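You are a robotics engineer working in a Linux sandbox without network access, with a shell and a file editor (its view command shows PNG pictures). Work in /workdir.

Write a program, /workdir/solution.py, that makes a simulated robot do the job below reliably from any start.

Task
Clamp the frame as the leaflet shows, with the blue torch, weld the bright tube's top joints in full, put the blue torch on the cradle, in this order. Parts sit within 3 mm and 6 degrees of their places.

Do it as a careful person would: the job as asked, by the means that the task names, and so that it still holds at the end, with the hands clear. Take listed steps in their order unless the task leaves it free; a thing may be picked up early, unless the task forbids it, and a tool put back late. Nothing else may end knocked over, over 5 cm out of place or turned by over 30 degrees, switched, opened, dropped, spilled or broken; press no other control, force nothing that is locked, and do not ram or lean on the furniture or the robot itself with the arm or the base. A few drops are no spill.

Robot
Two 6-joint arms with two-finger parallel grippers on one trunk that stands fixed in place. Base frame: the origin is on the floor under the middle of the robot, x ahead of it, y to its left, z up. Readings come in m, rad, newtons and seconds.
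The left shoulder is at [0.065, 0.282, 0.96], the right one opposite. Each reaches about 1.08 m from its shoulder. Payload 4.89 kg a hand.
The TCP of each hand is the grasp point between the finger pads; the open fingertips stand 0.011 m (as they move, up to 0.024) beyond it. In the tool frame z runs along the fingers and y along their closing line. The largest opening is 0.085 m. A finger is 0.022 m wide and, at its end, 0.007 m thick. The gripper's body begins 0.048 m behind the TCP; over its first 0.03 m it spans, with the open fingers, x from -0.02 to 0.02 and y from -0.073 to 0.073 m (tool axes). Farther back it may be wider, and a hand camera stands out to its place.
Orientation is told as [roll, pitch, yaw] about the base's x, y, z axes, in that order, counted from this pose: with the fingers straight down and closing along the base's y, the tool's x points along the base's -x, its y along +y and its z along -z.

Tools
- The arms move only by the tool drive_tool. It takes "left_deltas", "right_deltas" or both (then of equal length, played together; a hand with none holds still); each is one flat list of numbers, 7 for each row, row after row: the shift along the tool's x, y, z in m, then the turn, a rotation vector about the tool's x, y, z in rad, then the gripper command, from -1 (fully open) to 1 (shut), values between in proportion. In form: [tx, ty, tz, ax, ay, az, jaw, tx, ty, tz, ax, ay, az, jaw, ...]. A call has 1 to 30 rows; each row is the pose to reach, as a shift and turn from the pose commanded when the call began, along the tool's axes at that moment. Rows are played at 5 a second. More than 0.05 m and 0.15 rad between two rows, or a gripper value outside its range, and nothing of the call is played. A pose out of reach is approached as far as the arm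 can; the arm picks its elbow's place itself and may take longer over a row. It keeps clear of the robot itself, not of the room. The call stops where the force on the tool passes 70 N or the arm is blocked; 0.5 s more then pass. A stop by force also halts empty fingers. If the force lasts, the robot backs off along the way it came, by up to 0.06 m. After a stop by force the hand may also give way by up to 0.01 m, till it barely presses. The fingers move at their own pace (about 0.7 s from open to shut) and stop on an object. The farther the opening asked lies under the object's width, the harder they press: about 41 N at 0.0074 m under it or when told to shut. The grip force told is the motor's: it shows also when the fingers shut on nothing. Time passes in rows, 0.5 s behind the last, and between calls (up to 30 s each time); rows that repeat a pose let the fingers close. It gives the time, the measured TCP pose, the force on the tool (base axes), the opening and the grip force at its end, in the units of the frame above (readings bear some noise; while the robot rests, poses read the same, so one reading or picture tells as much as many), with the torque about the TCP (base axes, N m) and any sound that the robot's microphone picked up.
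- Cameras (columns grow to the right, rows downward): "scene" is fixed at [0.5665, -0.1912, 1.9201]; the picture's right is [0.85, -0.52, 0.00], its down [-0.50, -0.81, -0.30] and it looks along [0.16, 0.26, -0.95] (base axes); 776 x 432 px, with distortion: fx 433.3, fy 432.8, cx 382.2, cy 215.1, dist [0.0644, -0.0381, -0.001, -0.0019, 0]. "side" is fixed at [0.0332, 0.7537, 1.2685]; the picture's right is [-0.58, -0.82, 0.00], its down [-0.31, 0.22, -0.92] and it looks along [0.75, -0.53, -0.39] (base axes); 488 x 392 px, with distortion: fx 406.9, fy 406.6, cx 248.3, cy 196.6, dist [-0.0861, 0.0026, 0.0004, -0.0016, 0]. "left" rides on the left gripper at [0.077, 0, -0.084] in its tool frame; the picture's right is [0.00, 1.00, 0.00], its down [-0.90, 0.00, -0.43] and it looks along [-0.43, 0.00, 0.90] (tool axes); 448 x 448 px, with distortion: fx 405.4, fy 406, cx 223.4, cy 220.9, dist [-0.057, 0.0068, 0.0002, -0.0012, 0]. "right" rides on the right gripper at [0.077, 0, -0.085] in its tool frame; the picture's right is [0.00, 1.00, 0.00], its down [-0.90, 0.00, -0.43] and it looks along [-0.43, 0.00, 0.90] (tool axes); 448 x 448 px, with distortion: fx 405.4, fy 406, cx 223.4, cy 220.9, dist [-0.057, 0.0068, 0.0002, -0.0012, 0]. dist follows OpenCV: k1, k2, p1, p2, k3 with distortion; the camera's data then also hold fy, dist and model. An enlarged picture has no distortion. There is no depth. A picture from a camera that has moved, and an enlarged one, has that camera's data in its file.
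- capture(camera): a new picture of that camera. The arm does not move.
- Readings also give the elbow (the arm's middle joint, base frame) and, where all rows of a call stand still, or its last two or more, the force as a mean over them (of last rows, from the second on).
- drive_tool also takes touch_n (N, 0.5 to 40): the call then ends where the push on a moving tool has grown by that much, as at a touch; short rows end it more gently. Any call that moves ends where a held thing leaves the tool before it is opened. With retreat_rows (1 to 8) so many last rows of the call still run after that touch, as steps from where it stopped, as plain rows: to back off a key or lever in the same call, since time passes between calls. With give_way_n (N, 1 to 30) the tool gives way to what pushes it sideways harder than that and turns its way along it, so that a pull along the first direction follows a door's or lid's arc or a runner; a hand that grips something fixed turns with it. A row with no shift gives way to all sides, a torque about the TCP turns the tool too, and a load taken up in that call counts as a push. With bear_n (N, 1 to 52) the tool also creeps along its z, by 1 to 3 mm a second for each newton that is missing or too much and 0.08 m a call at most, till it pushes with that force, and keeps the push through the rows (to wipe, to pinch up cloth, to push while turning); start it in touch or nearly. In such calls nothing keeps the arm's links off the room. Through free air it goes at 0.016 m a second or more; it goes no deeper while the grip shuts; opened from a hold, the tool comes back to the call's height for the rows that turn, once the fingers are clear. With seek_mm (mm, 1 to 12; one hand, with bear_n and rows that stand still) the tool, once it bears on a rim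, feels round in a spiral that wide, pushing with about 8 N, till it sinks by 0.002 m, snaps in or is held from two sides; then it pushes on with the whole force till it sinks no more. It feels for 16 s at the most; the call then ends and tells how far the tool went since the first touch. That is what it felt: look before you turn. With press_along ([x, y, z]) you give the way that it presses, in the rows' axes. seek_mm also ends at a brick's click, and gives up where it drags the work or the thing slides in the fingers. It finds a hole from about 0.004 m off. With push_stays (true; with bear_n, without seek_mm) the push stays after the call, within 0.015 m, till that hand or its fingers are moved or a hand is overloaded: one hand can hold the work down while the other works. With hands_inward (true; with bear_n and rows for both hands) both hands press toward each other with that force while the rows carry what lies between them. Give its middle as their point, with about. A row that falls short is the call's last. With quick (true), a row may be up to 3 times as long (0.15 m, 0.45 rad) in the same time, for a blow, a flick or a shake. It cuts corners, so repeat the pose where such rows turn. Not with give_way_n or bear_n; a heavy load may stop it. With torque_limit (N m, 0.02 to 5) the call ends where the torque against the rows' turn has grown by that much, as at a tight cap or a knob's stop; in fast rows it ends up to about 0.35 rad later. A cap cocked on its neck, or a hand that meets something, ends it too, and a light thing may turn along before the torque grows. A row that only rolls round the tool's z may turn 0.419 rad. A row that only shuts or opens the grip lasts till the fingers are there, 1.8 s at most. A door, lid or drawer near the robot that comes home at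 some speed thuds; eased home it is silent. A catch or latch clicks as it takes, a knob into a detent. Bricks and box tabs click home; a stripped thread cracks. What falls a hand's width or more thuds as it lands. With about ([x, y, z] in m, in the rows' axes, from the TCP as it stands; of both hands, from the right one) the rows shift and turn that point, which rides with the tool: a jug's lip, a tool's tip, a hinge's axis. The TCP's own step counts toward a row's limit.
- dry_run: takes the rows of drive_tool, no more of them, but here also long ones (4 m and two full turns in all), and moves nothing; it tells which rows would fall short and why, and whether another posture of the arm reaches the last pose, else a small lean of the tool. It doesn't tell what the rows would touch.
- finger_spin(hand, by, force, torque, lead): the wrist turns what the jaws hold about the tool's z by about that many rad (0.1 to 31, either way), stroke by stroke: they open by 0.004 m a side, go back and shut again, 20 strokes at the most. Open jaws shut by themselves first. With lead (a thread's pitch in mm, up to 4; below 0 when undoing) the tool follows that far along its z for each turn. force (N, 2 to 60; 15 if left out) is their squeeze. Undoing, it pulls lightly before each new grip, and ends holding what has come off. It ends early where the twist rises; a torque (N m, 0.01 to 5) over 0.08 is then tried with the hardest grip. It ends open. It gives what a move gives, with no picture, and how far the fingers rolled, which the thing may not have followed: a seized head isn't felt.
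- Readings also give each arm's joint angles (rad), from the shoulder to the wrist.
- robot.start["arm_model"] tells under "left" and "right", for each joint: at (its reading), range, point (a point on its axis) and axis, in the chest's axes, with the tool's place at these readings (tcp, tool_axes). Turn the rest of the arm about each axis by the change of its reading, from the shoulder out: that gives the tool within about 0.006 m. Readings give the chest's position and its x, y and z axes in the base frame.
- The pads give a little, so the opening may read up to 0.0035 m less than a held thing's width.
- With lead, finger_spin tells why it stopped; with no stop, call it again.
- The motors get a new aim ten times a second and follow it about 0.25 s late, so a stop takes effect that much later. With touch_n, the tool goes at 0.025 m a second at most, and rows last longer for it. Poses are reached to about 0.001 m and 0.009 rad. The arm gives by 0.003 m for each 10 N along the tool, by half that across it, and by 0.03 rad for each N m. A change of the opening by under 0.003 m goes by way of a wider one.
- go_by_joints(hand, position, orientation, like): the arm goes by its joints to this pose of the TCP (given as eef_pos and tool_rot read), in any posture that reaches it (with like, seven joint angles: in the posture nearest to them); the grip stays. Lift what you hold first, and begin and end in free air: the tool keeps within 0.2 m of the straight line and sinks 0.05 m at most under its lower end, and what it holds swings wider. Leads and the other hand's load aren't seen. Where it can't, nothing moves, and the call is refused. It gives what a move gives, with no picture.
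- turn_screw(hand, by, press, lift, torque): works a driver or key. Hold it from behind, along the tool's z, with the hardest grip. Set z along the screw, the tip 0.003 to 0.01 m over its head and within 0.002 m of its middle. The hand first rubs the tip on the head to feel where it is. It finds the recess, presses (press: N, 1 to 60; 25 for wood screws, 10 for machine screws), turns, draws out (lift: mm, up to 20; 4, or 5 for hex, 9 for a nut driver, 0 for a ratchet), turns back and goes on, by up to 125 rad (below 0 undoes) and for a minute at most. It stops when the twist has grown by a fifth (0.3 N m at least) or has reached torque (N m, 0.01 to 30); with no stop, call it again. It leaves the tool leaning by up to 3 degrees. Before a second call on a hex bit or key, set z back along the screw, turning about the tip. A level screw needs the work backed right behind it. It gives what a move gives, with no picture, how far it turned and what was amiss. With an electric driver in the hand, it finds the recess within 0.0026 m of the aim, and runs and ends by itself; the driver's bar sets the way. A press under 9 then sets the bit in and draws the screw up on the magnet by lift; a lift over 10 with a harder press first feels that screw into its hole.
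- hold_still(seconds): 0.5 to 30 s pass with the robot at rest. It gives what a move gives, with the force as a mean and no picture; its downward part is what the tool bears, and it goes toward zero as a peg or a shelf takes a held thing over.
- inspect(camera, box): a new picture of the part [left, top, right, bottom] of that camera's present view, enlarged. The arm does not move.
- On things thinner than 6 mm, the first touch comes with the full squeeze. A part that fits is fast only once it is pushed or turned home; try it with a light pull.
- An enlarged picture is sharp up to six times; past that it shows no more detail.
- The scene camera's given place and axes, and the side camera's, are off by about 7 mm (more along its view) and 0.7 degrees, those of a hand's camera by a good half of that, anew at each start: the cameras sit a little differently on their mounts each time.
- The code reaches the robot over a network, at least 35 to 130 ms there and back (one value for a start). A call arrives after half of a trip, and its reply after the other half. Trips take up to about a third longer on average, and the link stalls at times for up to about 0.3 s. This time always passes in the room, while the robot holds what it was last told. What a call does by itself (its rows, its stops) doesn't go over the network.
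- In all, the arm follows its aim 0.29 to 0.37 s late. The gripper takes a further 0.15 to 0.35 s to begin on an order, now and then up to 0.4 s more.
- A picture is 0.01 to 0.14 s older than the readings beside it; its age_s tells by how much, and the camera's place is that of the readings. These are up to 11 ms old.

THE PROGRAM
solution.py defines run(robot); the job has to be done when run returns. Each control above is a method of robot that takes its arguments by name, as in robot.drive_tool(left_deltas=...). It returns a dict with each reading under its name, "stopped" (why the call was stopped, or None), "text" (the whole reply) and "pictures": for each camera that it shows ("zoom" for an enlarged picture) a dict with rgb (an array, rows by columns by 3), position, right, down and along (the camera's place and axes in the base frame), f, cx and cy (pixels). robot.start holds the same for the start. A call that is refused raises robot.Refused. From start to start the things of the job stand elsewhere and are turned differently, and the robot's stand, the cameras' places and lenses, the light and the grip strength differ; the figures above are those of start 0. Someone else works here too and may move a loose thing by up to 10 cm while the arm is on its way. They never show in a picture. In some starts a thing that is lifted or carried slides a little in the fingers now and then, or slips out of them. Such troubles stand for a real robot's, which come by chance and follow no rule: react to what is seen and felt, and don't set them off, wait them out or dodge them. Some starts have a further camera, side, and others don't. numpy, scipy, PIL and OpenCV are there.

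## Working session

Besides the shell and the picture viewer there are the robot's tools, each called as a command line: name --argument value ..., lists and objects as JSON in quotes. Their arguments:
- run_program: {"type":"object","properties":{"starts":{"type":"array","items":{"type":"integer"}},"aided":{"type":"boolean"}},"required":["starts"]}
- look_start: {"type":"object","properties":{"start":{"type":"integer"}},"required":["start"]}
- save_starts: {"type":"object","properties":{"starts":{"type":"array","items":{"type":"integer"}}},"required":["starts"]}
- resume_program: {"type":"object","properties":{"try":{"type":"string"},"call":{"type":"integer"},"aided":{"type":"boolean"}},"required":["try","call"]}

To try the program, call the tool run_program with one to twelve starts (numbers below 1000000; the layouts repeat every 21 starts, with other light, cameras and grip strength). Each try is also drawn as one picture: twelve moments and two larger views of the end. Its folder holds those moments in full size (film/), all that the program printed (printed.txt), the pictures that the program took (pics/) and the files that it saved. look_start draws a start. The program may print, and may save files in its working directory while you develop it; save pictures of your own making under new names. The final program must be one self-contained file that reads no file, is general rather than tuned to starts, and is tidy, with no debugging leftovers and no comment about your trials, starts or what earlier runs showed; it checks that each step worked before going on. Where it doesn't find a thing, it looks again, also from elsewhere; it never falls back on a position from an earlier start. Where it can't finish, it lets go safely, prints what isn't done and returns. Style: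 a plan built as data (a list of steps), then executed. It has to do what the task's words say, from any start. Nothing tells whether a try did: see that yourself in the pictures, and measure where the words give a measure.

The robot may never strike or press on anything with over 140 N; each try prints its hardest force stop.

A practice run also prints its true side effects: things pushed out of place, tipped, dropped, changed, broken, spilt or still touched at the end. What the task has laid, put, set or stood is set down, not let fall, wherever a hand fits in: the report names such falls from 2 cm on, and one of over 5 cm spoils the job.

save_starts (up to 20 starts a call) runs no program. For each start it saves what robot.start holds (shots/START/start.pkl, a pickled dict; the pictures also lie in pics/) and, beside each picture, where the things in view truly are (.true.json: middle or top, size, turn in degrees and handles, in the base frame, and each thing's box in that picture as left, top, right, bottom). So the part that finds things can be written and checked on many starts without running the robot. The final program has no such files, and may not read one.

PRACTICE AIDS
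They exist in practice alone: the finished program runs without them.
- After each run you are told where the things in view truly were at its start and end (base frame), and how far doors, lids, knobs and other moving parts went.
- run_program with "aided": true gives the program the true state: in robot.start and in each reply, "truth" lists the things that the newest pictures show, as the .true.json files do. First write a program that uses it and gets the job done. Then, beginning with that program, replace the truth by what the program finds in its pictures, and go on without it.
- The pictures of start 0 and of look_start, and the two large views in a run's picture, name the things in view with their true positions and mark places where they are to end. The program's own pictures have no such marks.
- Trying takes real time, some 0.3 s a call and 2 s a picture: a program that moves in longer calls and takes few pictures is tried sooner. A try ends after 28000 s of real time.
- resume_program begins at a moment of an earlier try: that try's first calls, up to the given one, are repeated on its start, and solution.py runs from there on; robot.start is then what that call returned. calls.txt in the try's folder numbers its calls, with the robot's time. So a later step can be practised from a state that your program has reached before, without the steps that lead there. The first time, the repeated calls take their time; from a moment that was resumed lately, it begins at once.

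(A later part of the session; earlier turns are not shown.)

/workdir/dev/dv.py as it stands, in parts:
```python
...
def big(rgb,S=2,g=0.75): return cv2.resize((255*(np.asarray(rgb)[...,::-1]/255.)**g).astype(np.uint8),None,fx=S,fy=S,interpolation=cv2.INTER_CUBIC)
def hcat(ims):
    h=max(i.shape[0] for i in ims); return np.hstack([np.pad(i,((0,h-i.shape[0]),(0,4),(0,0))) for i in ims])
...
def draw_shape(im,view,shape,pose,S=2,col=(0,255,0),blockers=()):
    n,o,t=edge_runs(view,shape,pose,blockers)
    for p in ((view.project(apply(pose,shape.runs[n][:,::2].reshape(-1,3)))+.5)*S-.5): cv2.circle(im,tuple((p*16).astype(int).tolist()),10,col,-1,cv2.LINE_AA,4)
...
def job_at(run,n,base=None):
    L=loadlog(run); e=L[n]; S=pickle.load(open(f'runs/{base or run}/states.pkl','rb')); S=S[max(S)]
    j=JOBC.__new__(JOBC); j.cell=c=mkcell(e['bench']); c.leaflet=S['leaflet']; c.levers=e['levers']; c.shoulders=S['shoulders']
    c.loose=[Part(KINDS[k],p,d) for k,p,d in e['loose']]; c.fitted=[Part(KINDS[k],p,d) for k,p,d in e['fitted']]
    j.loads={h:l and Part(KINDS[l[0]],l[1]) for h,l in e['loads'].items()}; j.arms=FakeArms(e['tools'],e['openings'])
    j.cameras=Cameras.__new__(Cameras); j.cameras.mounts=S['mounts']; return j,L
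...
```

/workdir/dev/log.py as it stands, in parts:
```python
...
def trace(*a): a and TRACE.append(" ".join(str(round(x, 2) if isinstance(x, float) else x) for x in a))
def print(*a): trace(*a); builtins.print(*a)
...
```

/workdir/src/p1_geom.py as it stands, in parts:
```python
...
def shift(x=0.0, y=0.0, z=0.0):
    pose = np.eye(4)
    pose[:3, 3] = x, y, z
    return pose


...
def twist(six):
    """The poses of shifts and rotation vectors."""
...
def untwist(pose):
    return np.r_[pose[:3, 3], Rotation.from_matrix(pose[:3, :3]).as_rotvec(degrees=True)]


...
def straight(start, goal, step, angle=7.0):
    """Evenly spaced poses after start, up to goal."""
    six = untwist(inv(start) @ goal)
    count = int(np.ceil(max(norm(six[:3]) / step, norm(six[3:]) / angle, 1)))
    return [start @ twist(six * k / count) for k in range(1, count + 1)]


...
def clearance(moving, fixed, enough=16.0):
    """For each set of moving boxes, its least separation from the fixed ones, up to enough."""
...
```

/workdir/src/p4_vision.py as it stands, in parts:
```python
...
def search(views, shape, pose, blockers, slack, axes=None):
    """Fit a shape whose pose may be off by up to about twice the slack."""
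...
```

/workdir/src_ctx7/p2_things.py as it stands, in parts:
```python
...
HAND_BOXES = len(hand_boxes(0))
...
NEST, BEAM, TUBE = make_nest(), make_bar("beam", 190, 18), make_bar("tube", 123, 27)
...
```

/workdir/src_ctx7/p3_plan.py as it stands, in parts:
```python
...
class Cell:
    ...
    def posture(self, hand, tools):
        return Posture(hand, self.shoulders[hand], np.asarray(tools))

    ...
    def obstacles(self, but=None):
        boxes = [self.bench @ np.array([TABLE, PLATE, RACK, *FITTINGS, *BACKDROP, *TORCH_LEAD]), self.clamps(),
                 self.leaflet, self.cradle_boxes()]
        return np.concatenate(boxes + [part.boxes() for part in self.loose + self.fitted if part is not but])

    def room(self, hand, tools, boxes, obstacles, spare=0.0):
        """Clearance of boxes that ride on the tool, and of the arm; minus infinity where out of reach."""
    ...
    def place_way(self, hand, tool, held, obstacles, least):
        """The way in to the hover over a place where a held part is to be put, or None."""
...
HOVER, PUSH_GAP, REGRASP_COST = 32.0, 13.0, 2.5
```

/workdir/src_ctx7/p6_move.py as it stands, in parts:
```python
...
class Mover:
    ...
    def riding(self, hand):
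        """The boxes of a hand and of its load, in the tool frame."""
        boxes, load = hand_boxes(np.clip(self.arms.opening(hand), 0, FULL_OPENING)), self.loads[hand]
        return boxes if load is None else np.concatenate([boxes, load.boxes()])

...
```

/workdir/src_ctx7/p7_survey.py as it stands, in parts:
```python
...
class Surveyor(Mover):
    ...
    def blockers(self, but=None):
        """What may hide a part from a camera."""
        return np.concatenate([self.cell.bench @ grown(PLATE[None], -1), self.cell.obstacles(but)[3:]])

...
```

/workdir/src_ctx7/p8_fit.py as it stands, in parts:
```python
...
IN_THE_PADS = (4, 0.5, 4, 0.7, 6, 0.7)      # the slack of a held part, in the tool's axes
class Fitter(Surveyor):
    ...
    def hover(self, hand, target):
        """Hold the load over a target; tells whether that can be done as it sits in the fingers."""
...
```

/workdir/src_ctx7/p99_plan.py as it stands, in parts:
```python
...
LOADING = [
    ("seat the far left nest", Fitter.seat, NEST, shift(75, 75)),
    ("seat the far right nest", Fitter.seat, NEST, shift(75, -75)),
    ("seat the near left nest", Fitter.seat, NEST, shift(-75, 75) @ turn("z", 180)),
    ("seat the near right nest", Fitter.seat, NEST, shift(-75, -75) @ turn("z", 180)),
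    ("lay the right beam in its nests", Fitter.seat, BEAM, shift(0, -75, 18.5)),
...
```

```bash
cd /workdir && sed -n 1,407p src/p3_plan.py
```

```text
# ---------------------------------------------------------------------------------------- planning

REACH, ROLL_LIMIT, MAX_LEAN = 810.0, 172.0, 62.0
WITHIN_REACH = shift(850, 0, 770)       # about where work on the table stands; the search for it begins there


class Posture:
    """Where an arm's joints stand for tool poses, with the elbow up."""

    def __init__(self, hand, shoulder, tools):
        self.side, self.shoulder, self.fingers = SIDE[hand], shoulder, tools[..., :3, 2]
        self.wrist = tools[..., :3, 3] - 242 * self.fingers
        out = self.wrist - shoulder
        offset = np.arcsin(134 / np.maximum(norm(out[..., :2], axis=-1), 135))
        heading = np.arctan2(out[..., 1], out[..., 0]) + self.side * offset
        self.across = np.stack([-np.sin(heading), np.cos(heading), 0 * heading], axis=-1)
        self.neutral = unit(cross(self.across, self.fingers))
        self.knuckle = self.wrist + 100 * self.neutral
        self.forearm_end = self.knuckle + self.side * 134 * self.across
        self.stretch = norm(self.forearm_end - shoulder, axis=-1)
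        self.roll = np.degrees(np.arctan2(-(self.neutral * tools[..., :3, 1]).sum(-1),
                                          (self.neutral * tools[..., :3, 0]).sum(-1)))

    def possible(self, spare=0.0):
        folded = self.side * (self.fingers * self.across).sum(-1)
        return ((self.stretch < REACH - spare) & (self.stretch > 280) & (np.abs(self.roll) < ROLL_LIMIT - spare / 2)
                & (folded > -0.93) & (folded < 0.79 - spare / 500))

    def boxes(self):
        length = np.minimum(self.stretch, 816)[..., None]
        way = unit(self.forearm_end - self.shoulder)
        along = (425 ** 2 - 392 ** 2 + length ** 2) / (2 * length)
        elbow = self.shoulder + along * way + np.sqrt(425 ** 2 - along ** 2) * cross(way, self.across)
        inner = -self.side * 138 * self.across
        return np.stack([rod(self.shoulder + inner, elbow + inner, 60, 60), rod(elbow, self.forearm_end, 50, 50),
                         rod(self.forearm_end, self.knuckle, 45, 45), rod(self.knuckle, self.wrist, 45, 45)], axis=-3)


@dataclass(eq=False)
class Part:
    kind: Kind
    pose: np.ndarray
    doubt: float = 0.0

    @property
    def centre(self):
        return apply(self.pose, self.kind.shape.middle)

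    def boxes(self):
        return self.pose @ grown(self.kind.boxes, self.doubt)

    def corners(self):
        return apply(self.pose @ grown(self.kind.outer, -2), CORNERS)


@dataclass
class Transfer:
    """One hand's way of taking a part from where it lies to a target."""
    cost: float
    hand: str
    grasp: np.ndarray
    width: float
    opening: float
    lying: np.ndarray
    source: np.ndarray
    target: np.ndarray
    final: bool = True


class Cell:
    """What is known of the work place, and the planning of moves in it."""

    def __init__(self, shoulders):
        self.shoulders = shoulders
        self.bench = WITHIN_REACH       # till the plate is found
        self.leaflet = np.zeros((0, 4, 4))
        self.levers = {1: LEVER_OPEN, -1: LEVER_OPEN}
        self.loose, self.fitted = [], []
        self.cradle = None

    def posture(self, hand, tools):
        return Posture(hand, self.shoulders[hand], np.asarray(tools))

    def clamps(self):
        return self.bench @ np.concatenate([clamp_boxes(side, lean) for side, lean in self.levers.items()])

    def cradle_boxes(self):
        return CRADLE[:0] if self.cradle is None else self.cradle @ CRADLE

    def obstacles(self, but=None):
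        boxes = [self.bench @ np.array([TABLE, PLATE, RACK, *FITTINGS, *BACKDROP, *TORCH_LEAD]), self.clamps(),
                 self.leaflet, self.cradle_boxes()]
        return np.concatenate(boxes + [part.boxes() for part in self.loose + self.fitted if part is not but])

    def room(self, hand, tools, boxes, obstacles, spare=0.0):
        """Clearance of boxes that ride on the tool, and of the arm; minus infinity where out of reach."""
        tools = np.asarray(tools)
        room = np.full(len(tools), -np.inf)
        reached = self.posture(hand, tools).possible(spare)
        if reached.any():
            room[reached] = np.minimum(clearance(tools[reached, None] @ boxes, obstacles),
                                       clearance(self.posture(hand, tools[reached]).boxes(), obstacles))
        return room

    # Free moves. A state is a position, the fingers' direction and the wrist's roll.

    def state(self, hand, tool):
        return np.r_[tool[:3, 3], tool[:3, 2], self.posture(hand, tool).roll]

    def tools_at(self, hand, states):
        places, fingers, roll = states[..., :3], unit(states[..., 3:6]), np.radians(states[..., 6:])
        neutral = self.posture(hand, frame(places, fingers, (1, 0.01, 0.02))).neutral
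        return frame(places, fingers, np.cos(roll) * neutral + np.sin(roll) * cross(fingers, neutral))

    def pulled_in(self, hand, states):
        """The states, moved toward the shoulder till they are within reach."""
        states = states.copy()
        for _ in range(2):
            beyond = np.maximum(self.posture(hand, self.tools_at(hand, states)).stretch - REACH + 5, 0)
            states[..., :2] += 1.1 * beyond[..., None] * unit(self.shoulders[hand][:2] - states[..., :2])
        return states

    def leg(self, hand, start, end, step):
        """Tool poses after one state, up to another, at most a step and a matching turn apart."""
        probes = self.tools_at(hand, np.linspace(start, end, 13))
        turning = 12 * np.degrees(norm(np.diff(probes[:, :3, :3], axis=0), axis=(1, 2)).max() / np.sqrt(2))
        count = int(np.ceil(max(norm(end[:3] - start[:3]), 6 * turning, 1) / step))
        return self.tools_at(hand, np.linspace(start, end, count + 1)[1:])

    def route(self, hand, start, goal, boxes, obstacles, load=None):
        """States along a free way between two tool poses, or None. A load is kept low and over the table."""
        first, last = self.state(hand, start), self.state(hand, goal)
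        ends = self.room(hand, [start, goal], boxes, obstacles, -5)
        if ends[1] < 0:
            return None
        swerves = [(0, 0)] + [(r * np.cos(a), r * np.sin(a)) for r in (70, 150) for a in np.arange(8) * np.pi / 4]
        ways = [np.linspace(first, last, 5)]
        for rise, swerve, bend in itertools.product((0, 30, 60, 100, 150, 220), swerves, (0.5, 0.0, 1.0)):
            way = np.array([first, first, first + bend * (last - first), last, last])
            way[2, :2] = (first + last)[:2] / 2 + swerve
            way[1:4, 2] = max(first[2], last[2]) + rise
            ways.append(way)
        ways = np.array(ways)
        ways[1:, 1:4] = self.pulled_in(hand, ways[1:, 1:4])
        effort = norm(np.diff(ways[..., :3], axis=1), axis=2).sum(1) + (load is not None) * 2 * ways[..., 2].max(1)
        ways = ways[np.argsort(effort.round(), kind="stable")]

        def free(tools, margin):
            flat = tools.reshape(-1, 4, 4)
            good = self.room(hand, flat, boxes, obstacles, -5) >= np.min(
                [np.minimum(max(room, 1) - 1.5 + np.maximum(norm(flat[:, :3, 3] - end[:3], axis=1) - 40, 0) / 4, margin)
                 for room, end in zip(ends, (first, last))], axis=0)
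            if load is not None:
                depth = (inv(self.bench) @ np.array([start, *flat]) @ load)[:, 0, 3]
                good &= depth[1:] > min(TABLE_FRONT + 30, depth[0] - 2)
            return good.reshape(tools.shape[:-2])

        for margin, some in itertools.product((12, 4), np.split(ways, [4, 24, 64, 128, 216])):
            for leg, share in itertools.product((3, 0, 1, 2), ((1.0, 0.5), (0.25, 0.75))):
                probes = some[:, leg, None] + np.array(share)[:, None] * np.diff(some, axis=1)[:, leg, None]
                some = some[free(self.tools_at(hand, probes), margin).all(1)] if len(some) else some
            for way in some:
                bends = norm(np.diff(way, 2, axis=0), axis=1) > 1e-6
                way = way[np.r_[True, bends & (norm(np.diff(way[:-1], axis=0), axis=1) > 1e-6), True]]
                if all(free(self.leg(hand, a, b, 14), margin).all() for a, b in zip(way, way[1:])):
                    return way
        return None

    def way_out(self, hand, tool, boxes, obstacles, or_stay=False):
        """Tool poses that lead in straight lines to a place with room around and above it, or None."""
        back = -tool[:3, 2]
        ways = [[0 * UP]] * or_stay + [[length * way] for length in (45, 80, 130) for way in (UP, back, unit(back + UP))]
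        for length, angle in itertools.product((45, 90, 140), np.radians(np.arange(0, 360, 30))):
            aside = length * np.array([np.cos(angle), np.sin(angle), 0])
            ways += [[aside, aside + 45 * UP], [aside]]
        needed = min(4, self.room(hand, [tool], boxes, obstacles, -5)[0] - 0.3)
        ends = np.array([shift(*way[-1]) @ tool for way in ways])
        rooms = self.room(hand, ends, boxes, obstacles)
        for wanted in (12, 6):
            for way, end in itertools.compress(zip(ways, ends), rooms > wanted):
                stops = [tool] + [shift(*offset) @ tool for offset in way if offset.any()]
                poses = [pose for a, b in zip(stops, stops[1:]) for pose in straight(a, b, 6)]
                state = self.state(hand, end)
                column = self.leg(hand, state, self.pulled_in(hand, state + (0, 0, 150, 0, 0, 0, 0)), 14)
                if (self.room(hand, [end, *poses], boxes, obstacles, -5).min() >= needed
                        and self.room(hand, column, boxes, obstacles, -5).min() > wanted - 1):
                    return stops[1:]
        return None

    # Grasps.

    def ease(self, hand, tools):
        """The cost of tool poses by lean and stretch; infinite where they, or a place above, are out of reach."""
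        lean = np.degrees(np.arccos(np.clip(-tools[..., 2, 2], -1, 1)))
        above = self.posture(hand, shift(z=HOVER) @ tools)
        reached = above.possible(4) & self.posture(hand, tools).possible(4) & (lean <= MAX_LEAN)
        return np.where(reached, (lean / 40) ** 2 + np.maximum(above.stretch - REACH + 45, 0) / 50, np.inf)

    def grasp_costs(self, hand, part, pose, plays, among=True):
        """For each of the kind's grasps with the part at a pose: its cost, and the opening that has room."""
        kind, obstacles = part.kind, self.obstacles(but=part)
        tools = pose @ kind.grasps
        ease = np.where(among, self.ease(hand, tools), np.inf)
        costs, openings = np.full(len(tools), np.inf), np.zeros(len(tools))
        for width, (rank, play) in itertools.product(np.unique(kind.widths), enumerate(plays)):
            tried = np.nonzero((kind.widths == width) & (ease + 0.8 * rank < costs))[0]
            wide = width + min(play, width + 5)
            room = self.room(hand, tools[tried], hand_boxes(width, wide), obstacles)
            total = np.where(room > 1.2, ease[tried] + 0.3 * np.maximum(4 - room, 0) + 0.8 * rank, np.inf)
            openings[tried] = np.where(total < costs[tried], wide, openings[tried])
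            costs[tried] = np.minimum(total, costs[tried])
        return costs, openings

    def transfers(self, part, pose, targets, skews):
        """All ways to take a part from a pose to one of the targets, the best first."""
        kind, found = part.kind, []
        for hand, target in itertools.product(HANDS, targets):
            place = kind.costs + self.grasp_costs(hand, part, target, [RELEASE_PLAY])[0]
            for skew in skews:
                source, costs = kind.rocked(pose, skew), place + kind.skew_costs(skew)
                pick, openings = self.grasp_costs(hand, part, source, PICK_PLAYS[:1 if skew else 3], np.isfinite(costs))
                rolls = self.posture(hand, np.array([source, target])[:, None] @ kind.grasps).roll
                costs += pick + np.abs(rolls[1] - rolls[0]) / 400
                found += [Transfer(costs[k], hand, kind.grasps[k], kind.widths[k], openings[k], pose, source, target)
                          for k in np.nonzero(np.isfinite(costs))[0]]
        return sorted(found, key=lambda transfer: transfer.cost)

    def pick_ways(self, part, transfer):
        """The way in to a grasp and the way out with the part, or None."""
        obstacles, tool = self.obstacles(but=part), transfer.source @ transfer.grasp
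        held = np.concatenate([hand_boxes(transfer.width), inv(transfer.grasp) @ part.kind.boxes])
        around = np.concatenate([obstacles, transfer.lying @ part.kind.boxes])
        lifted = shift(z=part.kind.entry) @ tool
        if (self.room(transfer.hand, [lifted], held, obstacles)[0] < 0.5
                or self.room(transfer.hand, [tool], hand_boxes(transfer.opening), around)[0] < 1):
            return None
        way_in = self.way_out(transfer.hand, tool, hand_boxes(transfer.opening), around)
        way_out = way_in and self.way_out(transfer.hand, lifted, held, obstacles)
        return way_out and (way_in[::-1], [lifted] + way_out)

    def place_way(self, hand, tool, held, obstacles, least):
        """The way in to the hover over a place where a held part is to be put, or None."""
        above = shift(z=HOVER) @ tool
        fingers = self.room(hand, straight(above, tool, 6), held[:HAND_BOXES], obstacles, -3).min()
        if fingers < least or self.room(hand, [above], held, obstacles, -3)[0] < least:
            return None
        way = self.way_out(hand, above, held, obstacles, or_stay=True)
        return None if way is None else way[::-1] + [above]

    def feasible(self, part, transfer):
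        hand, obstacles, tool = transfer.hand, self.obstacles(but=part), transfer.target @ transfer.grasp
        held = np.concatenate([hand_boxes(transfer.width), inv(transfer.grasp) @ part.kind.boxes])
        way_in = self.place_way(hand, tool, held, obstacles, 1.2)
        ways = way_in and self.pick_ways(part, transfer)
        return bool(ways) and self.route(hand, ways[1][-1], way_in[0], held, obstacles, inv(transfer.grasp)) is not None

    def best_transfer(self, part, pose, targets, skews=SQUARE):
        """The cheapest transfer that has free ways; close kin of one that hasn't are passed over."""
        failed = []
        for transfer in self.transfers(part, pose, targets, skews):
            tools = np.array([transfer.source, transfer.target]) @ transfer.grasp
            if any(hand == transfer.hand and np.abs(tools - other)[:, :3, :3].max() < 0.1
                   and np.abs(tools - other).max() < 7 for hand, other in failed):
                continue
            if self.feasible(part, transfer):
                return transfer
            failed.append((transfer.hand, tools))
            if len(failed) == 10:
                break
        return None

    def resting_places(self, part, rest):
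        """Free poses on the table or amid the plate in which a part can be put down, and the room around them."""
        spots = [(-14, 0, 0)] + [(x, y, TABLE_Z) for x in range(-150, 101, 50) for y in range(-480, 521, 40)]
        poses = np.array([shift(*spot) @ turn("z", yaw) @ rest for spot in spots for yaw in range(0, 360, 30)])
        boxes = poses[:, None] @ part.kind.outer[None]
        front = (boxes[:, :, 0, 3] - np.abs(boxes[:, :, 0, :3]).sum(-1)).min(1)
        others = self.obstacles(but=part)[2:]
        overhead = np.concatenate([shift(z=height) @ boxes for height in (70, 110)], axis=1)
        room = np.minimum(clearance(self.bench @ boxes, others, 45), clearance(self.bench @ overhead, others, 80) - 35)
        room = np.where(poses[:, 2, 3] > 0, room, np.minimum(room, clearance(boxes, PLATE[None], 45)))
        keep = (room > 12) & (front > TABLE_FRONT + 30)
        return self.bench @ poses[keep], room[keep]

    def least_costs(self, part, places, ends, plays):
        """For each place a low estimate of the cost of a transfer between it and one of the ends."""
        kind, least = part.kind, np.full(len(places), np.inf)
        for hand, (end, extra) in itertools.product(HANDS, ends):
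            costs = kind.costs + extra
            costs += self.grasp_costs(hand, part, end, plays, np.isfinite(costs))[0]
            grasps = np.argsort(costs)[:min(100, np.isfinite(costs).sum())]
            if len(grasps):
                eases = self.ease(hand, places[:, None] @ kind.grasps[grasps])
                least = np.minimum(least, (costs[grasps] + eases).min(1))
        return least

    def effort(self, part, goal):
        """A rough cost of taking a part to a goal, by which parts of a kind are ranked; one that lies on it comes first."""
        distance = norm(part.pose[:3, 3] - goal[:3, 3])
        goals = np.array([goal @ symmetry for symmetry in part.kind.symmetries])
        direct = self.least_costs(part, goals, [(part.pose @ s, 0) for s in part.kind.symmetries if (part.pose @ s)[2, 2] > 0.7], PICK_PLAYS)
        return 0 if distance < part.kind.shape.radius + 20 else min(direct.min(), 8) + distance / 200

    def next_transfer(self, part, pose, goal):
        """The best move of a part: to its goal, or else to a place from which it gets there more easily."""
        kind, pose = part.kind, part.kind.upright(pose)
        goals = [goal @ s for s in kind.symmetries if s[2, 2] > 0.9]
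        best = self.best_transfer(part, pose, goals) or self.best_transfer(part, pose, goals, SLIGHT)
        limit = best.cost - REGRASP_COST if best else np.inf
        for (rank, rest), skews in itertools.product(enumerate(kind.rests), (SQUARE, SLIGHT + STEEP)):
            if limit < (0.5 if skews is SQUARE else 3) or (rank and best):
                continue
            places, room = self.resting_places(part, rest)
            sources = [(kind.rocked(pose, skew), kind.skew_costs(skew)) for skew in skews]
            costs = self.least_costs(part, places, sources, PICK_PLAYS[:3 if skews is SQUARE else 1])
            if rank == 0:
                costs += self.least_costs(part, places, [(end, 0) for end in goals], [RELEASE_PLAY])
            detour = norm(places[:, :3, 3] - pose[:3, 3], axis=1) + norm(places[:, :3, 3] - goal[:3, 3], axis=1)
            order = np.argsort(costs + detour / 300 - room / 45)
            for place in places[order[costs[order] < limit][:16:2]]:
                step = self.best_transfer(part, pose, [place], skews)
                onward = step and rank == 0 and self.best_transfer(part, place, goals)
                if (onward and step.cost + onward.cost < limit) or (step and rank):
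                    best, step.final = step, False
                    limit = step.cost + (onward.cost if onward else 0)
                    break
        return best

    # Slides, for a part that no hand can lift where it lies. A track is a series of motions of the part.

    def tracks(self, part, pose):
        """Free tracks over the table; first the short ones that end with room around the part and in easy reach."""
        kind, others = part.kind, self.obstacles(but=part)[1:]
        flattest = pose[:3, np.abs(pose[2, :3]).argmin()]
        headings = np.arctan2(flattest[1], flattest[0]) + np.radians(np.arange(0, 360, 30))
        moves = np.array([(distance * np.cos(heading), distance * np.sin(heading), 0, 0, 0, yaw)
                          for distance in range(15, 121, 15) for heading in headings for yaw in (0, 30, -30, 60, -60)])
        centre = shift(*part.centre)
        tracks = centre @ twist((moves[:, None] * np.linspace(0.1, 1, 10)[:, None]).reshape(-1, 6)).reshape(-1, 10, 4, 4) @ inv(centre)
        boxes, ends = shift(z=1.5) @ tracks @ pose @ grown(kind.outer, -0.5), tracks[:, -1] @ pose
        front = ((inv(self.bench) @ ends)[:, 0] @ kind.outer @ np.c_[CORNERS, np.ones(8)].T).min(1)
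        reach = np.min([self.ease(hand, ends[:, None] @ kind.grasps[::3]).min(1) for hand in HANDS], axis=0)
        costs = reach + norm(moves[:, :2], axis=1) / 100 + np.abs(moves[:, 5]) / 60 - clearance(boxes[:, -1:], others, 30) / 10
        costs[(clearance(boxes, others) < 0) | (front < TABLE_FRONT + 15)] = np.inf
        return tracks[np.argsort(costs)[:np.isfinite(costs).sum()]]

    def loose_holds(self, part, pose):
        """Pinches at any skew, as (hand, opening, tool pose), the best first."""
        kind, found = part.kind, []
        for hand, skew in itertools.product(HANDS, SQUARE + SLIGHT + STEEP):
            source = kind.rocked(pose, skew)
            costs, openings = self.grasp_costs(hand, part, source, PICK_PLAYS[:1 if skew else 3])
            costs += kind.costs / 3 + abs(skew) / 15
            found += [(costs[k], hand, openings[k], source @ kind.grasps[k]) for k in np.argsort(costs)[:min(4, np.isfinite(costs).sum())]]
        return [hold for _, *hold in sorted(found, key=lambda option: option[0])]

    def pushes(self, part, pose, track):
        """Shut fingertips behind a part, as (hand, opening, tool pose), where a track goes straight along one of its axes."""
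        outer, way = pose @ part.kind.outer, unit(track[-1, :3, 3])
        if track[-1, 0, 0] < 0.999 or np.abs(way @ unit(outer[:3, :3].T * (1, 1, 0.3)).T).max() < 0.98:
            return []
        behind = part.centre - (np.abs(way @ outer[:3, :3]).sum() + 11 + PUSH_GAP) * way
        return [(hand, 0, frame(behind, np.sin(lean) * way - np.cos(lean) * UP, flip * way) @ shift(z=-fingertip(0)))
                for lean in np.radians([0, 12, -12, 25, -25, 40]) for hand in HANDS for flip in (1, -1)]

    def slide(self, part, goal):
        """How to drag or push a part to where it can be lifted: hand, opening, way in, tool poses and the part's end pose."""
        pose, obstacles = part.kind.upright(part.pose), self.obstacles(but=part)
        around, holds, vain = np.concatenate([obstacles, pose @ part.kind.boxes]), self.loose_holds(part, pose), 0
        for track in self.tracks(part, pose):
            end = track[-1] @ pose
            for hand, opening, tool in holds + self.pushes(part, pose, track):
                boxes = hand_boxes(opening)
                tools = track @ shift(*(0 if opening else PUSH_GAP) * unit(track[-1, :3, 3])) @ tool
                if min(self.room(hand, tools, boxes, obstacles).min(), self.room(hand, [tool], boxes, around)[0]) < 1:
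                    continue
                if not any(np.isfinite(self.grasp_costs(taker, part, end, PICK_PLAYS[:1])[0]).any() for taker in HANDS):
                    break
                way_in = self.way_out(hand, tool, boxes, around)
                if way_in and self.next_transfer(part, end, goal):
                    return hand, opening, way_in[::-1] + [tool], list(tools), end
                vain += 1
                if way_in:
                    break
            if vain > 12:
                break
        return None

    def lever_way(self, side):
        """A hand, its grasp of a lever and its way in, such that the lever's whole swing is free; or None."""
        lean, boxes, options = self.levers[side], hand_boxes(LEVER_OPENING), []
        for hand in HANDS:
            costs = 3 * np.abs(LEVER_GRASPS[:, 0, 1]) + 2 * (SIDE[hand] != side)
            for passing in np.linspace(LEVER_SHUT - 2, lean, 7):
                self.levers[side] = passing
                tools = self.bench @ lever_pose(side, passing) @ LEVER_GRASPS
                room = self.room(hand, tools, boxes, self.obstacles(), 10)
                costs += np.where(room > 3, 1 + tools[:, 2, 2] + np.abs(self.posture(hand, tools).roll) / 900 - room / 50, np.inf)
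            options += [(cost, hand, grasp, tool) for cost, grasp, tool in zip(costs, LEVER_GRASPS, tools) if cost < np.inf]
        for _, hand, grasp, tool in sorted(options, key=lambda option: option[0]):
            way = self.way_out(hand, tool, boxes, self.obstacles())
            if way:
                return hand, grasp, way[::-1] + [tool]
        return None
```

```bash
cd /workdir && for d in runs/0{09,10,11,12,22,23,24,25}_*; do [ -f $d/trace.txt ] || continue; python3 - $d <<'E'
import sys,re
T=open(sys.argv[1]+'/trace.txt').read().split('\n'); k=0; ev=[]
for l in T:
    if l.startswith('  grip '): k+=1
    if 'left the tool' in l and l.startswith('   ['): ev.append(f"OUT@{k}")
    m=re.match(r'  load \d (\S+) \S+ \[(.*?)\]',l)
    if m:
        v=[float(x) for x in m[2].split()]
        if float(m[1])>.42 and (abs(v[4])>2.5 or abs(v[0])>2.5 or abs(v[2])>2.5): ev.append(f"s{k}({v[0]:.0f},{v[2]:.0f},{v[4]:.0f}°)")
print(sys.argv[1][5:],'grips',k,' '.join(ev))
E
done
```

```text
012_start0 grips 7 s3(-1,4,0°)
012_start1 grips 5 
012_start2 grips 10 
012_start3 grips 10 OUT@1 s6(-2,4,-4°) s9(-0,4,0°)
012_start4 grips 5 s1(2,6,-1°) s2(-2,-1,3°) s4(0,-3,0°)
012_start9 grips 7 s4(-3,5,3°)
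022_start1 grips 10 s8(4,-0,-12°) s10(1,0,-3°) s10(1,-1,-4°) s10(2,1,-4°)
022_start2 grips 10 
022_start3 grips 9 s5(1,3,-2°) s9(2,4,0°)
022_start4 grips 10 
022_start5 grips 8 s2(-2,5,0°) s8(-2,3,-1°) s8(2,-4,-1°)
022_start6 grips 13 OUT@5 s8(-4,1,-2°) s8(-3,0,-2°) s13(-1,-0,5°) s13(-3,5,-1°)
023_start4 grips 0 
024_start2 grips 0 
025_start21 grips 9 OUT@5
025_start22 grips 12 OUT@10 s12(-4,5,2°)
025_start23 grips 11 s10(-2,3,0°)
025_start24 grips 10 
025_start25 grips 11 OUT@4 s9(3,0,-0°) s11(2,1,-4°)
025_start26 grips 8 
025_start27 grips 10 OUT@7
025_start28 grips 10 
025_start29 grips 8 
025_start30 grips 9 s1(2,4,0°) s3(2,11,-0°) OUT@6
025_start4 grips 9 s8(-3,-0,0°)
```

```bash
cd /workdir && grep -B12 -A3 "did not close well" runs/025_start22/trace.txt | cut -c1-220 | grep -v unmoved; echo; grep -B16 -A10 "cannot be put" runs/025_start22/trace.txt | cut -c1-220| grep -v unmoved; echo; grep -B8 -A8 "not seen in the" runs/025_start22/trace.txt | cut -c1-220| grep -v unmoved
```

```text
   nest [-133.48  -81.82  -11.  ] 0.76 0.62 0.82
   tube [-105.23  241.48  -19.5 ] 0.82 0.87 385
   beam [ 82.73 278.03 -19.5 ] 0.84 0.88 519
   beam [ 59.59 473.   -19.5 ] 0.81 0.85 519
   beam [ 59.59 473.   -19.5 ] 0.81 0.85 519
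   off aim left [ 0.51 -2.04 -1.72 -0.12 -0.23 -0.21] [-2.33  0.39  0.36  0.1   0.05  0.09] [-0.1  0.  -0.8] 92.3
   off aim left [ 2.07  0.56  2.11 -0.01  0.01 -0.04] [-1.97 -1.03 -0.85  0.02 -0.11 -0.05] [0.1 0.  0.8] 96.6
   examine nest 0.8 1190 [-0.12  0.07  0.98  0.52  0.24  0.1 ] [-147.04  345.89  -20.48]
  transfer left final 0.9 36.2 52.2 [ -0.51   0.    29.89 179.32   0.    15.69]
   off aim left [-0.83  0.4  -1.69  0.24  0.21  0.19] [ 0.01 -0.5   1.08  0.01 -0.03 -0.07] [0.1 0.1 0.4] 104.0
  grip 0.1 [1.7 0.4 0. ] [0.0, 0.03, 0.05] [ 0.46 -0.37 -0.24 -0.37 -0.19  0.08]
seat the far left nest: the fingers did not close well on the nest
   off aim left [ 1.    0.8   4.1   0.11 -0.11  0.23] [-0.2  -1.33 -0.21 -0.04  0.01 -0.08] [0.3 0.5 0.5] 115.5

   off aim right [ 0.1   0.45  2.51 -0.06 -0.    0.09] [-2.92 -2.7   1.54  0.12  0.1  -0.2 ] [ 0.2  0.9 -0.1] 200.8
   off aim right [ 1.6   4.42  0.3   0.13 -0.14 -0.09] [-2.84 -2.38  3.3   0.08  0.1  -0.13] [-0.4 -0.1 -0.1] 205.1
   examine nest 0.83 1238 [-0.3   0.65 -0.15 -0.21  0.58 -0.13] [-101.35 -361.24  -21.38]
  transfer right final 1.9 36.2 52.2 [ -0.51   0.    29.89 179.32   0.    15.69]
   off aim right [ 2.75 -4.22 -0.62 -0.24  0.11 -0.08] [-1.44  1.59  3.52  0.11 -0.04 -0.25] [ 0.7  0.  -0.6] 214.8
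  grip 36.3 [ 0.3 -0.3  0.6] [-0.03, 0.02, -0.01] [-0.35  0.16  0.83  0.12  0.05  0.14]
   off aim right [ 1.   -0.77 -1.67 -0.38  0.11  0.03] [ 0.76 -1.07  4.07  0.14  0.12 -0.09] [-0.1  0.  -0.7] 223.8
   off aim right [-2.76  1.93  0.19  0.19 -0.09 -0.12] [ 1.46 -1.61  2.9  -0.13  0.2  -0.06] [-0.4  0.2 -1.5] 229.6
   off aim left [ 2.06  4.67 -3.94  0.21  0.08 -0.19] [-0.88 -0.49  0.98 -0.07 -0.1   0.19] [0.6 0.3 0.9] 236.2
  load 2 0.72 858 [ 0.34  0.31 -1.54  0.14 -0.18 -0.08] [0.06 0.05 0.08 0.27 0.23 0.16]
  above [-0.16  0.27 -0.24] [-0.22 -0.34 15.82] [-0.4  0.7 -2. ]
  lowered True [-0.16 -0.02 -0.24] [ 1.38 -0.44 10.02] [-1.2  0.5 -0.7] [0.02, 0.02, 0.0]
   off aim right [-0.39  0.44  2.05 -0.11  0.02 -0.31] [0. 0. 0. 0. 0. 0.] [ 0.4  0.1 -1.2] 242.8
   off aim left [ 0.99  0.77 -1.81 -0.02 -0.1  -0.11] [ 0.56  3.25 -2.26  0.09 -0.12  0.02] [-0.3 -0.3  0.7] 247.7
  load 2 0.71 821 [ 0.18 -0.39 -0.22 -0.58 -0.13 -0.2 ] [0.07 0.05 0.07 0.22 0.19 0.17]
seat the far right nest: the nest cannot be put in its place as it is held
   off aim left [-1.23  1.24  1.    0.04 -0.03  0.02] [ 1.25  3.79 -3.52  0.08 -0.19 -0.06] [-0.1  0.1 -0.2] 250.4
   off aim left [-4.   -3.9   0.5  -0.11  0.52  0.  ] [ 0.39  4.66 -2.82  0.11 -0.21 -0.04] [-0.5  0.3 -0.1] 257.1
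  above [ 0.2  -0.11  0.16] [-0.38 -0.34 31.36] [ 0.2 -0.1 -1.3]
  lowered True [-0.02 -0.11 -0.25] [1.22 0.36 8.46] [1.4 0.1 0.4] [0.03, -0.03, 0.0]
   off aim right [-0.5   1.   -2.3   0.    0.   -0.11] [ 0.33  0.29  0.13  0.    0.   -0.  ] [-0.3  0.5 -0.7] 281.4

   off aim left [ 2.13  0.7  -0.71  0.19  0.14 -0.08] [-1.46 -1.18  0.25 -0.12  0.21 -0.01] [ 0.1  0.4 -0.3] 608.0
  grip 24.8 [-0.5 -0.5 -0.3] [0.01, -0.03, 0.0] [ 2.15  0.7  -0.81 -0.21 -0.21 -0.14]
   off aim left [-4.26  1.34  1.2   0.06  0.14 -0.33] [ 0.81 -0.58 -0.73 -0.29  0.08  0.04] [-0.6 -0.4 -1.1] 619.5
   off aim left [ 1.51 -0.16  1.3   0.08  0.03  0.18] [-2.18  0.36  0.11 -0.25  0.18 -0.19] [ 0.   0.4 -1.8] 621.0
   off aim right [ 5.12 -1.81 -1.85 -0.43 -0.04  0.12] [-1.63 -0.61 -0.41  0.01  0.37 -0.09] [-0.4 -0.3  0. ] 625.4
  load 2 0.41 429 [-0.7  -0.44 -7.98 -0.34 -0.11  0.34] [0.15 0.17 0.11 0.56 0.13 0.29]
  load 2 0.41 448 [-1.02  0.05 -8.97  0.16 -1.38 -0.41] [0.16 0.17 0.11 0.57 0.14 0.32]
lay the bright tube in its saddles: the tube is not seen in the fingers
   off aim right [-3.8   5.4   0.2   0.8  -0.12 -0.34] [ 2.53 -2.05 -1.46 -0.51  0.25  0.14] [-0.6  0.1 -0.8] 632.1
   off aim left [ 2.32  1.14 -1.52 -0.09 -0.45  0.05] [-1.12  0.24  1.02 -0.19  0.2  -0.06] [-0.9 -0.3 -2.8] 634.4
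   off aim left [-1.36 -2.27  0.19  0.09  0.08  0.14] [ 0.5   1.04 -0.05 -0.26 -0.11 -0.03] [-0.1  0.2 -1.8] 640.8
  above [-0.11  0.08 -0.12] [ 0.2   0.32 31.98] [-0.2 -0.2 -1.4]
  lowered True [-0.11  0.08 -0.12] [-0.2   0.12 26.38] [-0.5 -0.1  0.3] [0.01, -0.05, -0.01]
   off aim left [-2.8  -3.9  -0.2   0.17 -0.23 -0.11] [ 0.25  0.45  0.39 -0.   -0.    0.  ] [-0.4  0.7 -0.3] 652.4
```

```bash
cd /workdir && for s in 24 28; do grep -v "off aim" runs/025_start$s/trace.txt | grep -B9 "cannot be put" | cut -c1-200; echo; done; for s in 22 28; do grep -v "off aim" runs/025_start$s/trace.txt | grep -B4 -A9 "did not close well" | cut -c1-200; echo; done; grep -h "  lowered" runs/025_*/trace.txt | awk '{print}' | python3 -c "
import sys,re
for l in sys.stdin:
    v=re.findall(r'\[(.*?)\]',l); p=[float(x) for x in v[1].split()]
    if 1.5<p[2]<20: print(l.strip()[:150])"
```

```text
   unmoved nest 0.86 642 [-0.    0.05  0.   -0.41  0.05  0.05]
   unmoved tube 0.76 385 [-0.08  0.02 -0.04 -1.75  0.12  0.25]
   unmoved beam 0.96 519 [ 0.01 -0.01  0.   -1.28 -0.16 -0.01]
   unmoved beam 0.9 519 [-0.   -0.   -0.    0.07 -0.23  0.07]
   examine nest 0.85 1084 [ 0.89  0.9  -1.52 -0.08 -0.72  0.12] [-198.69  196.82  -21.07]
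  transfer left final 3.3 36.2 45.2 [  3.    0.   36.2   0.  180.    0. ]
   unmoved nest 0.83 623 [ 0.01  0.29  0.06 -0.06 -0.09  0.33]
  grip 36.0 [-0.1  0.2  1.6] [-0.03, 0.02, 0.03] [ 0.6  -0.55  1.34 -0.14  0.24  0.02]
  load 2 0.76 1040 [-0.42  0.   -1.22 -0.4  -0.59 -0.07] [0.08 0.04 0.11 0.29 0.3  0.13]
seat the near right nest: the nest cannot be put in its place as it is held

   unmoved nest 0.8 653 [ 0.04 -0.08 -0.1  -0.04 -0.09 -0.07]
   unmoved tube 0.86 385 [-0.04 -0.01 -0.05 -2.1   0.48  0.11]
   unmoved beam 0.92 519 [-0.13  0.02 -0.06  1.06  0.43  0.03]
   unmoved beam 0.84 392 [-0.01  0.02 -0.01 -0.33  0.16 -0.03]
   examine nest 0.89 1307 [ 0.19  0.58  0.05  0.41 -0.16  0.26] [ -94.07 -203.86  -21.36]
  transfer right final 3.5 5.0 15.0 [ -0.   -15.6   33.89   0.   180.     0.  ]
   unmoved nest 0.94 564 [-0.26  0.18  0.15 -0.    0.13  0.18]
  grip 5.1 [0.2 0.  0. ] [-0.02, -0.01, -0.01] [-0.56  1.47  1.11 -0.13  0.29  0.06]
  load 2 0.71 776 [ 0.95  0.39 -1.59  0.43 -0.88 -0.32] [0.13 0.06 0.13 0.34 0.4  0.15]
seat the near right nest: the nest cannot be put in its place as it is held

   examine nest 0.8 1190 [-0.12  0.07  0.98  0.52  0.24  0.1 ] [-147.04  345.89  -20.48]
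  transfer left final 0.9 36.2 52.2 [ -0.51   0.    29.89 179.32   0.    15.69]
   unmoved nest 0.86 591 [-0.26  0.54 -0.65  0.23  0.06 -0.09]
  grip 0.1 [1.7 0.4 0. ] [0.0, 0.03, 0.05] [ 0.46 -0.37 -0.24 -0.37 -0.19  0.08]
seat the far left nest: the fingers did not close well on the nest
   unmoved torch 0.85 514 [-0.24 -0.21  0.05  0.05  0.33  0.09]
   unmoved nest 0.84 614 [ 0.02  0.18 -0.11  0.24 -0.29 -0.35]
   unmoved nest 0.82 653 [ 0.03  0.02 -0.05  0.08 -0.14  0.02]
   unmoved nest 0.67 653 [-0.08 -0.34  0.05 -0.83  0.35 -0.08]
   unmoved tube 0.91 385 [-0.02 -0.   -0.05  1.45 -0.02  0.14]
   unmoved beam 0.89 519 [ 0.    0.    0.02  0.41  0.49 -0.07]
   unmoved beam 0.85 519 [-0.03 -0.   -0.02  0.42  0.19 -0.03]
   nest [-166.6  431.4  -11. ] 0.83 0.72 1.22
   examine nest 0.78 1234 [ 1.22  0.45  1.56  0.92 -0.83 -0.07] [-207.78   35.21  -19.86]

   examine nest 0.85 1089 [-0.61 -0.73  0.63 -1.9   0.41 -0.46] [   0.5  -260.64  -20.89]
  transfer right final 4.2 36.2 52.2 [ 20.    0.   36.2   0.  180.    0. ]
   unmoved nest 0.95 623 [-0.    0.03 -0.15 -0.04 -0.19 -0.06]
  grip 0.0 [0.2 0.9 0.1] [0.0, 0.0, 0.01] [-0.11 -0.28  0.26  0.19  0.02  0.19]
seat the near left nest: the fingers did not close well on the nest
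   unmoved torch 0.89 540 [-0.45 -0.    0.08  0.41  0.5  -0.35]
   unmoved nest 0.8 653 [ 0.04 -0.03 -0.1  -0.07 -0.08 -0.09]
   unmoved tube 0.86 385 [-0.05 -0.01 -0.05 -2.1   0.48  0.11]
   unmoved beam 0.92 519 [-0.13  0.01 -0.06  1.06  0.43  0.03]
   unmoved beam 0.85 392 [-0.02  0.02 -0.01 -0.34  0.15 -0.03]
   nest [ -56.67 -325.69  -11.  ] 0.84 0.83 1.21
   examine nest 0.86 1206 [-0.28 -0.87 -1.61  1.02  0.37 -0.21] [ -50.52 -322.37  -21.47]
  transfer right final 3.4 36.2 45.2 [  3.    0.   36.2 180.    0.    0. ]
   unmoved nest 0.87 591 [-0.22  0.27  0.07  0.3   0.44 -0.2 ]

lowered True [-0.03 -0.01  0.21] [0.41 0.14 9.12] [0.  0.1 1.2] [-0.01, -0.02, -0.05]
lowered True [ 0.09 -0.05  0.34] [ 0.33 -0.2   8.21] [ 0.5 -0.8 -1.2] [-0.08, -0.05, -0.02]
lowered True [-0.37 -0.02  0.1 ] [ 0.41 -0.01  8.12] [ 0.9  1.4 -1. ] [0.1, 0.0, -0.02]
lowered True [-0.16 -0.02 -0.24] [ 1.38 -0.44 10.02] [-1.2  0.5 -0.7] [0.02, 0.02, 0.0]
lowered True [-0.02 -0.11 -0.25] [1.22 0.36 8.46] [1.4 0.1 0.4] [0.03, -0.03, 0.0]
lowered True [ 0.22  0.09 -0.06] [-0.02 -1.03  8.44] [-0.5  0.3  1.5] [-0.01, -0.04, -0.01]
lowered True [-0.04  0.14  0.24] [ 0.08 -0.46  8.65] [-2.8 -0.4 -1.3] [-0.01, 0.1, 0.02]
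lowered True [-0.16 -0.13 -0.12] [-1.01  0.38  1.53] [ 1.2 -0.8 -1.8] [0.0, -0.1, 0.03]
lowered True [ 0.1  -0.11 -0.11] [-0.12  1.62 11.4 ] [ 0.4 -0.1  0.4] [0.03, -0.02, 0.01]
lowered True [-0.02 -0.08 -0.3 ] [ 1.7  -0.58  7.71] [-0.3 -0.8  1. ] [0.0, -0.03, 0.03]
lowered True [ 0.04  0.16 -0.06] [ 0.11 -0.49  9.62] [-1.3 -0.1  0.1] [0.01, 0.02, 0.0]
```

```bash
cd /workdir && cat > dev/t_x.py <<'E'
exec(open('dev/dv.py').read())
np.set_printoptions(precision=2)
def views_of(run,tag):
    L=pickle.load(open(f'runs/{run}/log.pkl','rb'))
    return [(n,e['camera'],e['t'],[h for h,l in e['loads'].items() if l]) for n,e in enumerate(L) if e['tag']==tag and any(e['loads'].values())]
print(views_of('025_start22','lay the bright tube in its saddles'))
for run,tag,h,d in (('025_start24','seat the near right nest','left',[-0.42,0.,-1.22,-0.4,-0.59,-0.07]),('025_start28','seat the near right nest','right',[0.95,0.39,-1.59,0.43,-0.88,-0.32])):
    n=views_of(run,tag)[1][0]; j,L=job_at(run,n); load=j.loads[h]; tgt=j.cell.bench@LOADING[3][3]
    for pose in (load.pose,twist(d)@load.pose):
        tool=tgt@inv(pose); ob=j.cell.obstacles(); hb=j.riding(h)[:HAND_BOXES]
        r=[(round(clearance((tool@hb)[None],ob[k:k+1])[0],1),k) for k in range(len(ob))]
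        print(run,sorted(r)[:3],j.cell.room(h,straight(shift(z=HOVER)@tool,tool,6),hb,ob,-3),j.cell.posture(h,tool).stretch)
E
timeout 300 python3 dev/t_x.py
```

```text
[(98, 'left', 621.0, ['left']), (99, 'right', 625.4, ['left']), (100, 'left', 625.4, ['left']), (101, 'right', 627.4, ['left']), (114, 'left', 727.3, ['left']), (115, 'right', 731.5, ['left'])]
025_start24 [(np.float64(5.0), 29), (np.float64(12.0), 1), (np.float64(13.0), 28)] [16.   16.   12.97 12.97 10.27  5.02] 758.0378606502347
025_start24 [(np.float64(4.2), 29), (np.float64(10.5), 1), (np.float64(12.0), 28)] [16.   15.19 12.42 12.38  9.43  4.18] 757.0948643845792
025_start28 [(np.float64(8.5), 1), (np.float64(11.2), 28), (np.float64(14.5), 29)] [16.   16.   16.   15.96 13.84  8.5 ] 690.5988370986963
025_start28 [(np.float64(6.7), 1), (np.float64(13.0), 28), (np.float64(15.2), 29)] [16.   16.   16.   16.   11.99  6.66] 687.1012447046055
```

```bash
cd /workdir && cat > dev/t_x.py <<'E'
exec(open('dev/dv.py').read())
np.set_printoptions(precision=2)
def views_of(run,tag):
    L=pickle.load(open(f'runs/{run}/log.pkl','rb'))
    return [(n,e['camera'],e['t'],[h for h,l in e['loads'].items() if l]) for n,e in enumerate(L) if e['tag']==tag and any(e['loads'].values())]
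for run,tag,h,d in (('025_start24','seat the near right nest','left',[-0.42,0.,-1.22,-0.4,-0.59,-0.07]),('025_start28','seat the near right nest','right',[0.95,0.39,-1.59,0.43,-0.88,-0.32])):
    n=views_of(run,tag)[1][0]; j,L=job_at(run,n); load=j.loads[h]; tgt=j.cell.bench@LOADING[3][3]
    load.pose=twist(d)@load.pose
    tool=tgt@inv(load.pose); ob=j.obstacles(h); hb=j.riding(h)
    print(run,j.cell.room(h,straight(shift(z=HOVER)@tool,tool,6),hb[:HAND_BOXES],ob,-3),j.cell.room(h,[shift(z=k)@tool for k in range(32,190,20)],hb,ob,-3))
    print(j.cell.place_way(h,tool,hb,ob,0), j.hover(h,tgt))
run='025_start22'; j,L=job_at(run,99); load=j.loads['left']; tool=j.arms.tool('left'); views=[L[98]['view'],L[99]['view']]
for slack in (IN_THE_PADS,(10,.5,8,.7,14,.7)):
    f=search(views,TUBE.shape,tool@load.pose,j.blockers(),slack,tool); print(f.support,untwist(inv(tool)@f.pose@inv(load.pose)))
ims=[]
for v in views:
    im=big(v.image,1.5); draw_shape(im,v,TUBE.shape,f.pose,1.5); ims.append(im)
cv2.imwrite('m1.png',hcat(ims))
E
timeout 300 python3 dev/t_x.py
```

```text
025_start24 [16.   14.12 10.35  6.58  2.8  -0.97] [16. 16. 16. 16. 16. 16. 16. 16.]
None False
025_start28 [  7.26   3.5   -0.26  -4.02  -7.77 -11.53] [11.02 16.   16.   16.   16.   16.   16.   16.  ]
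None False
0.4059729919244485 [-0.71 -0.44 -7.98 -0.34 -0.11  0.35]
0.7722668717586705 [-3.83 -0.03 14.42  0.51 -0.1   0.27]
```

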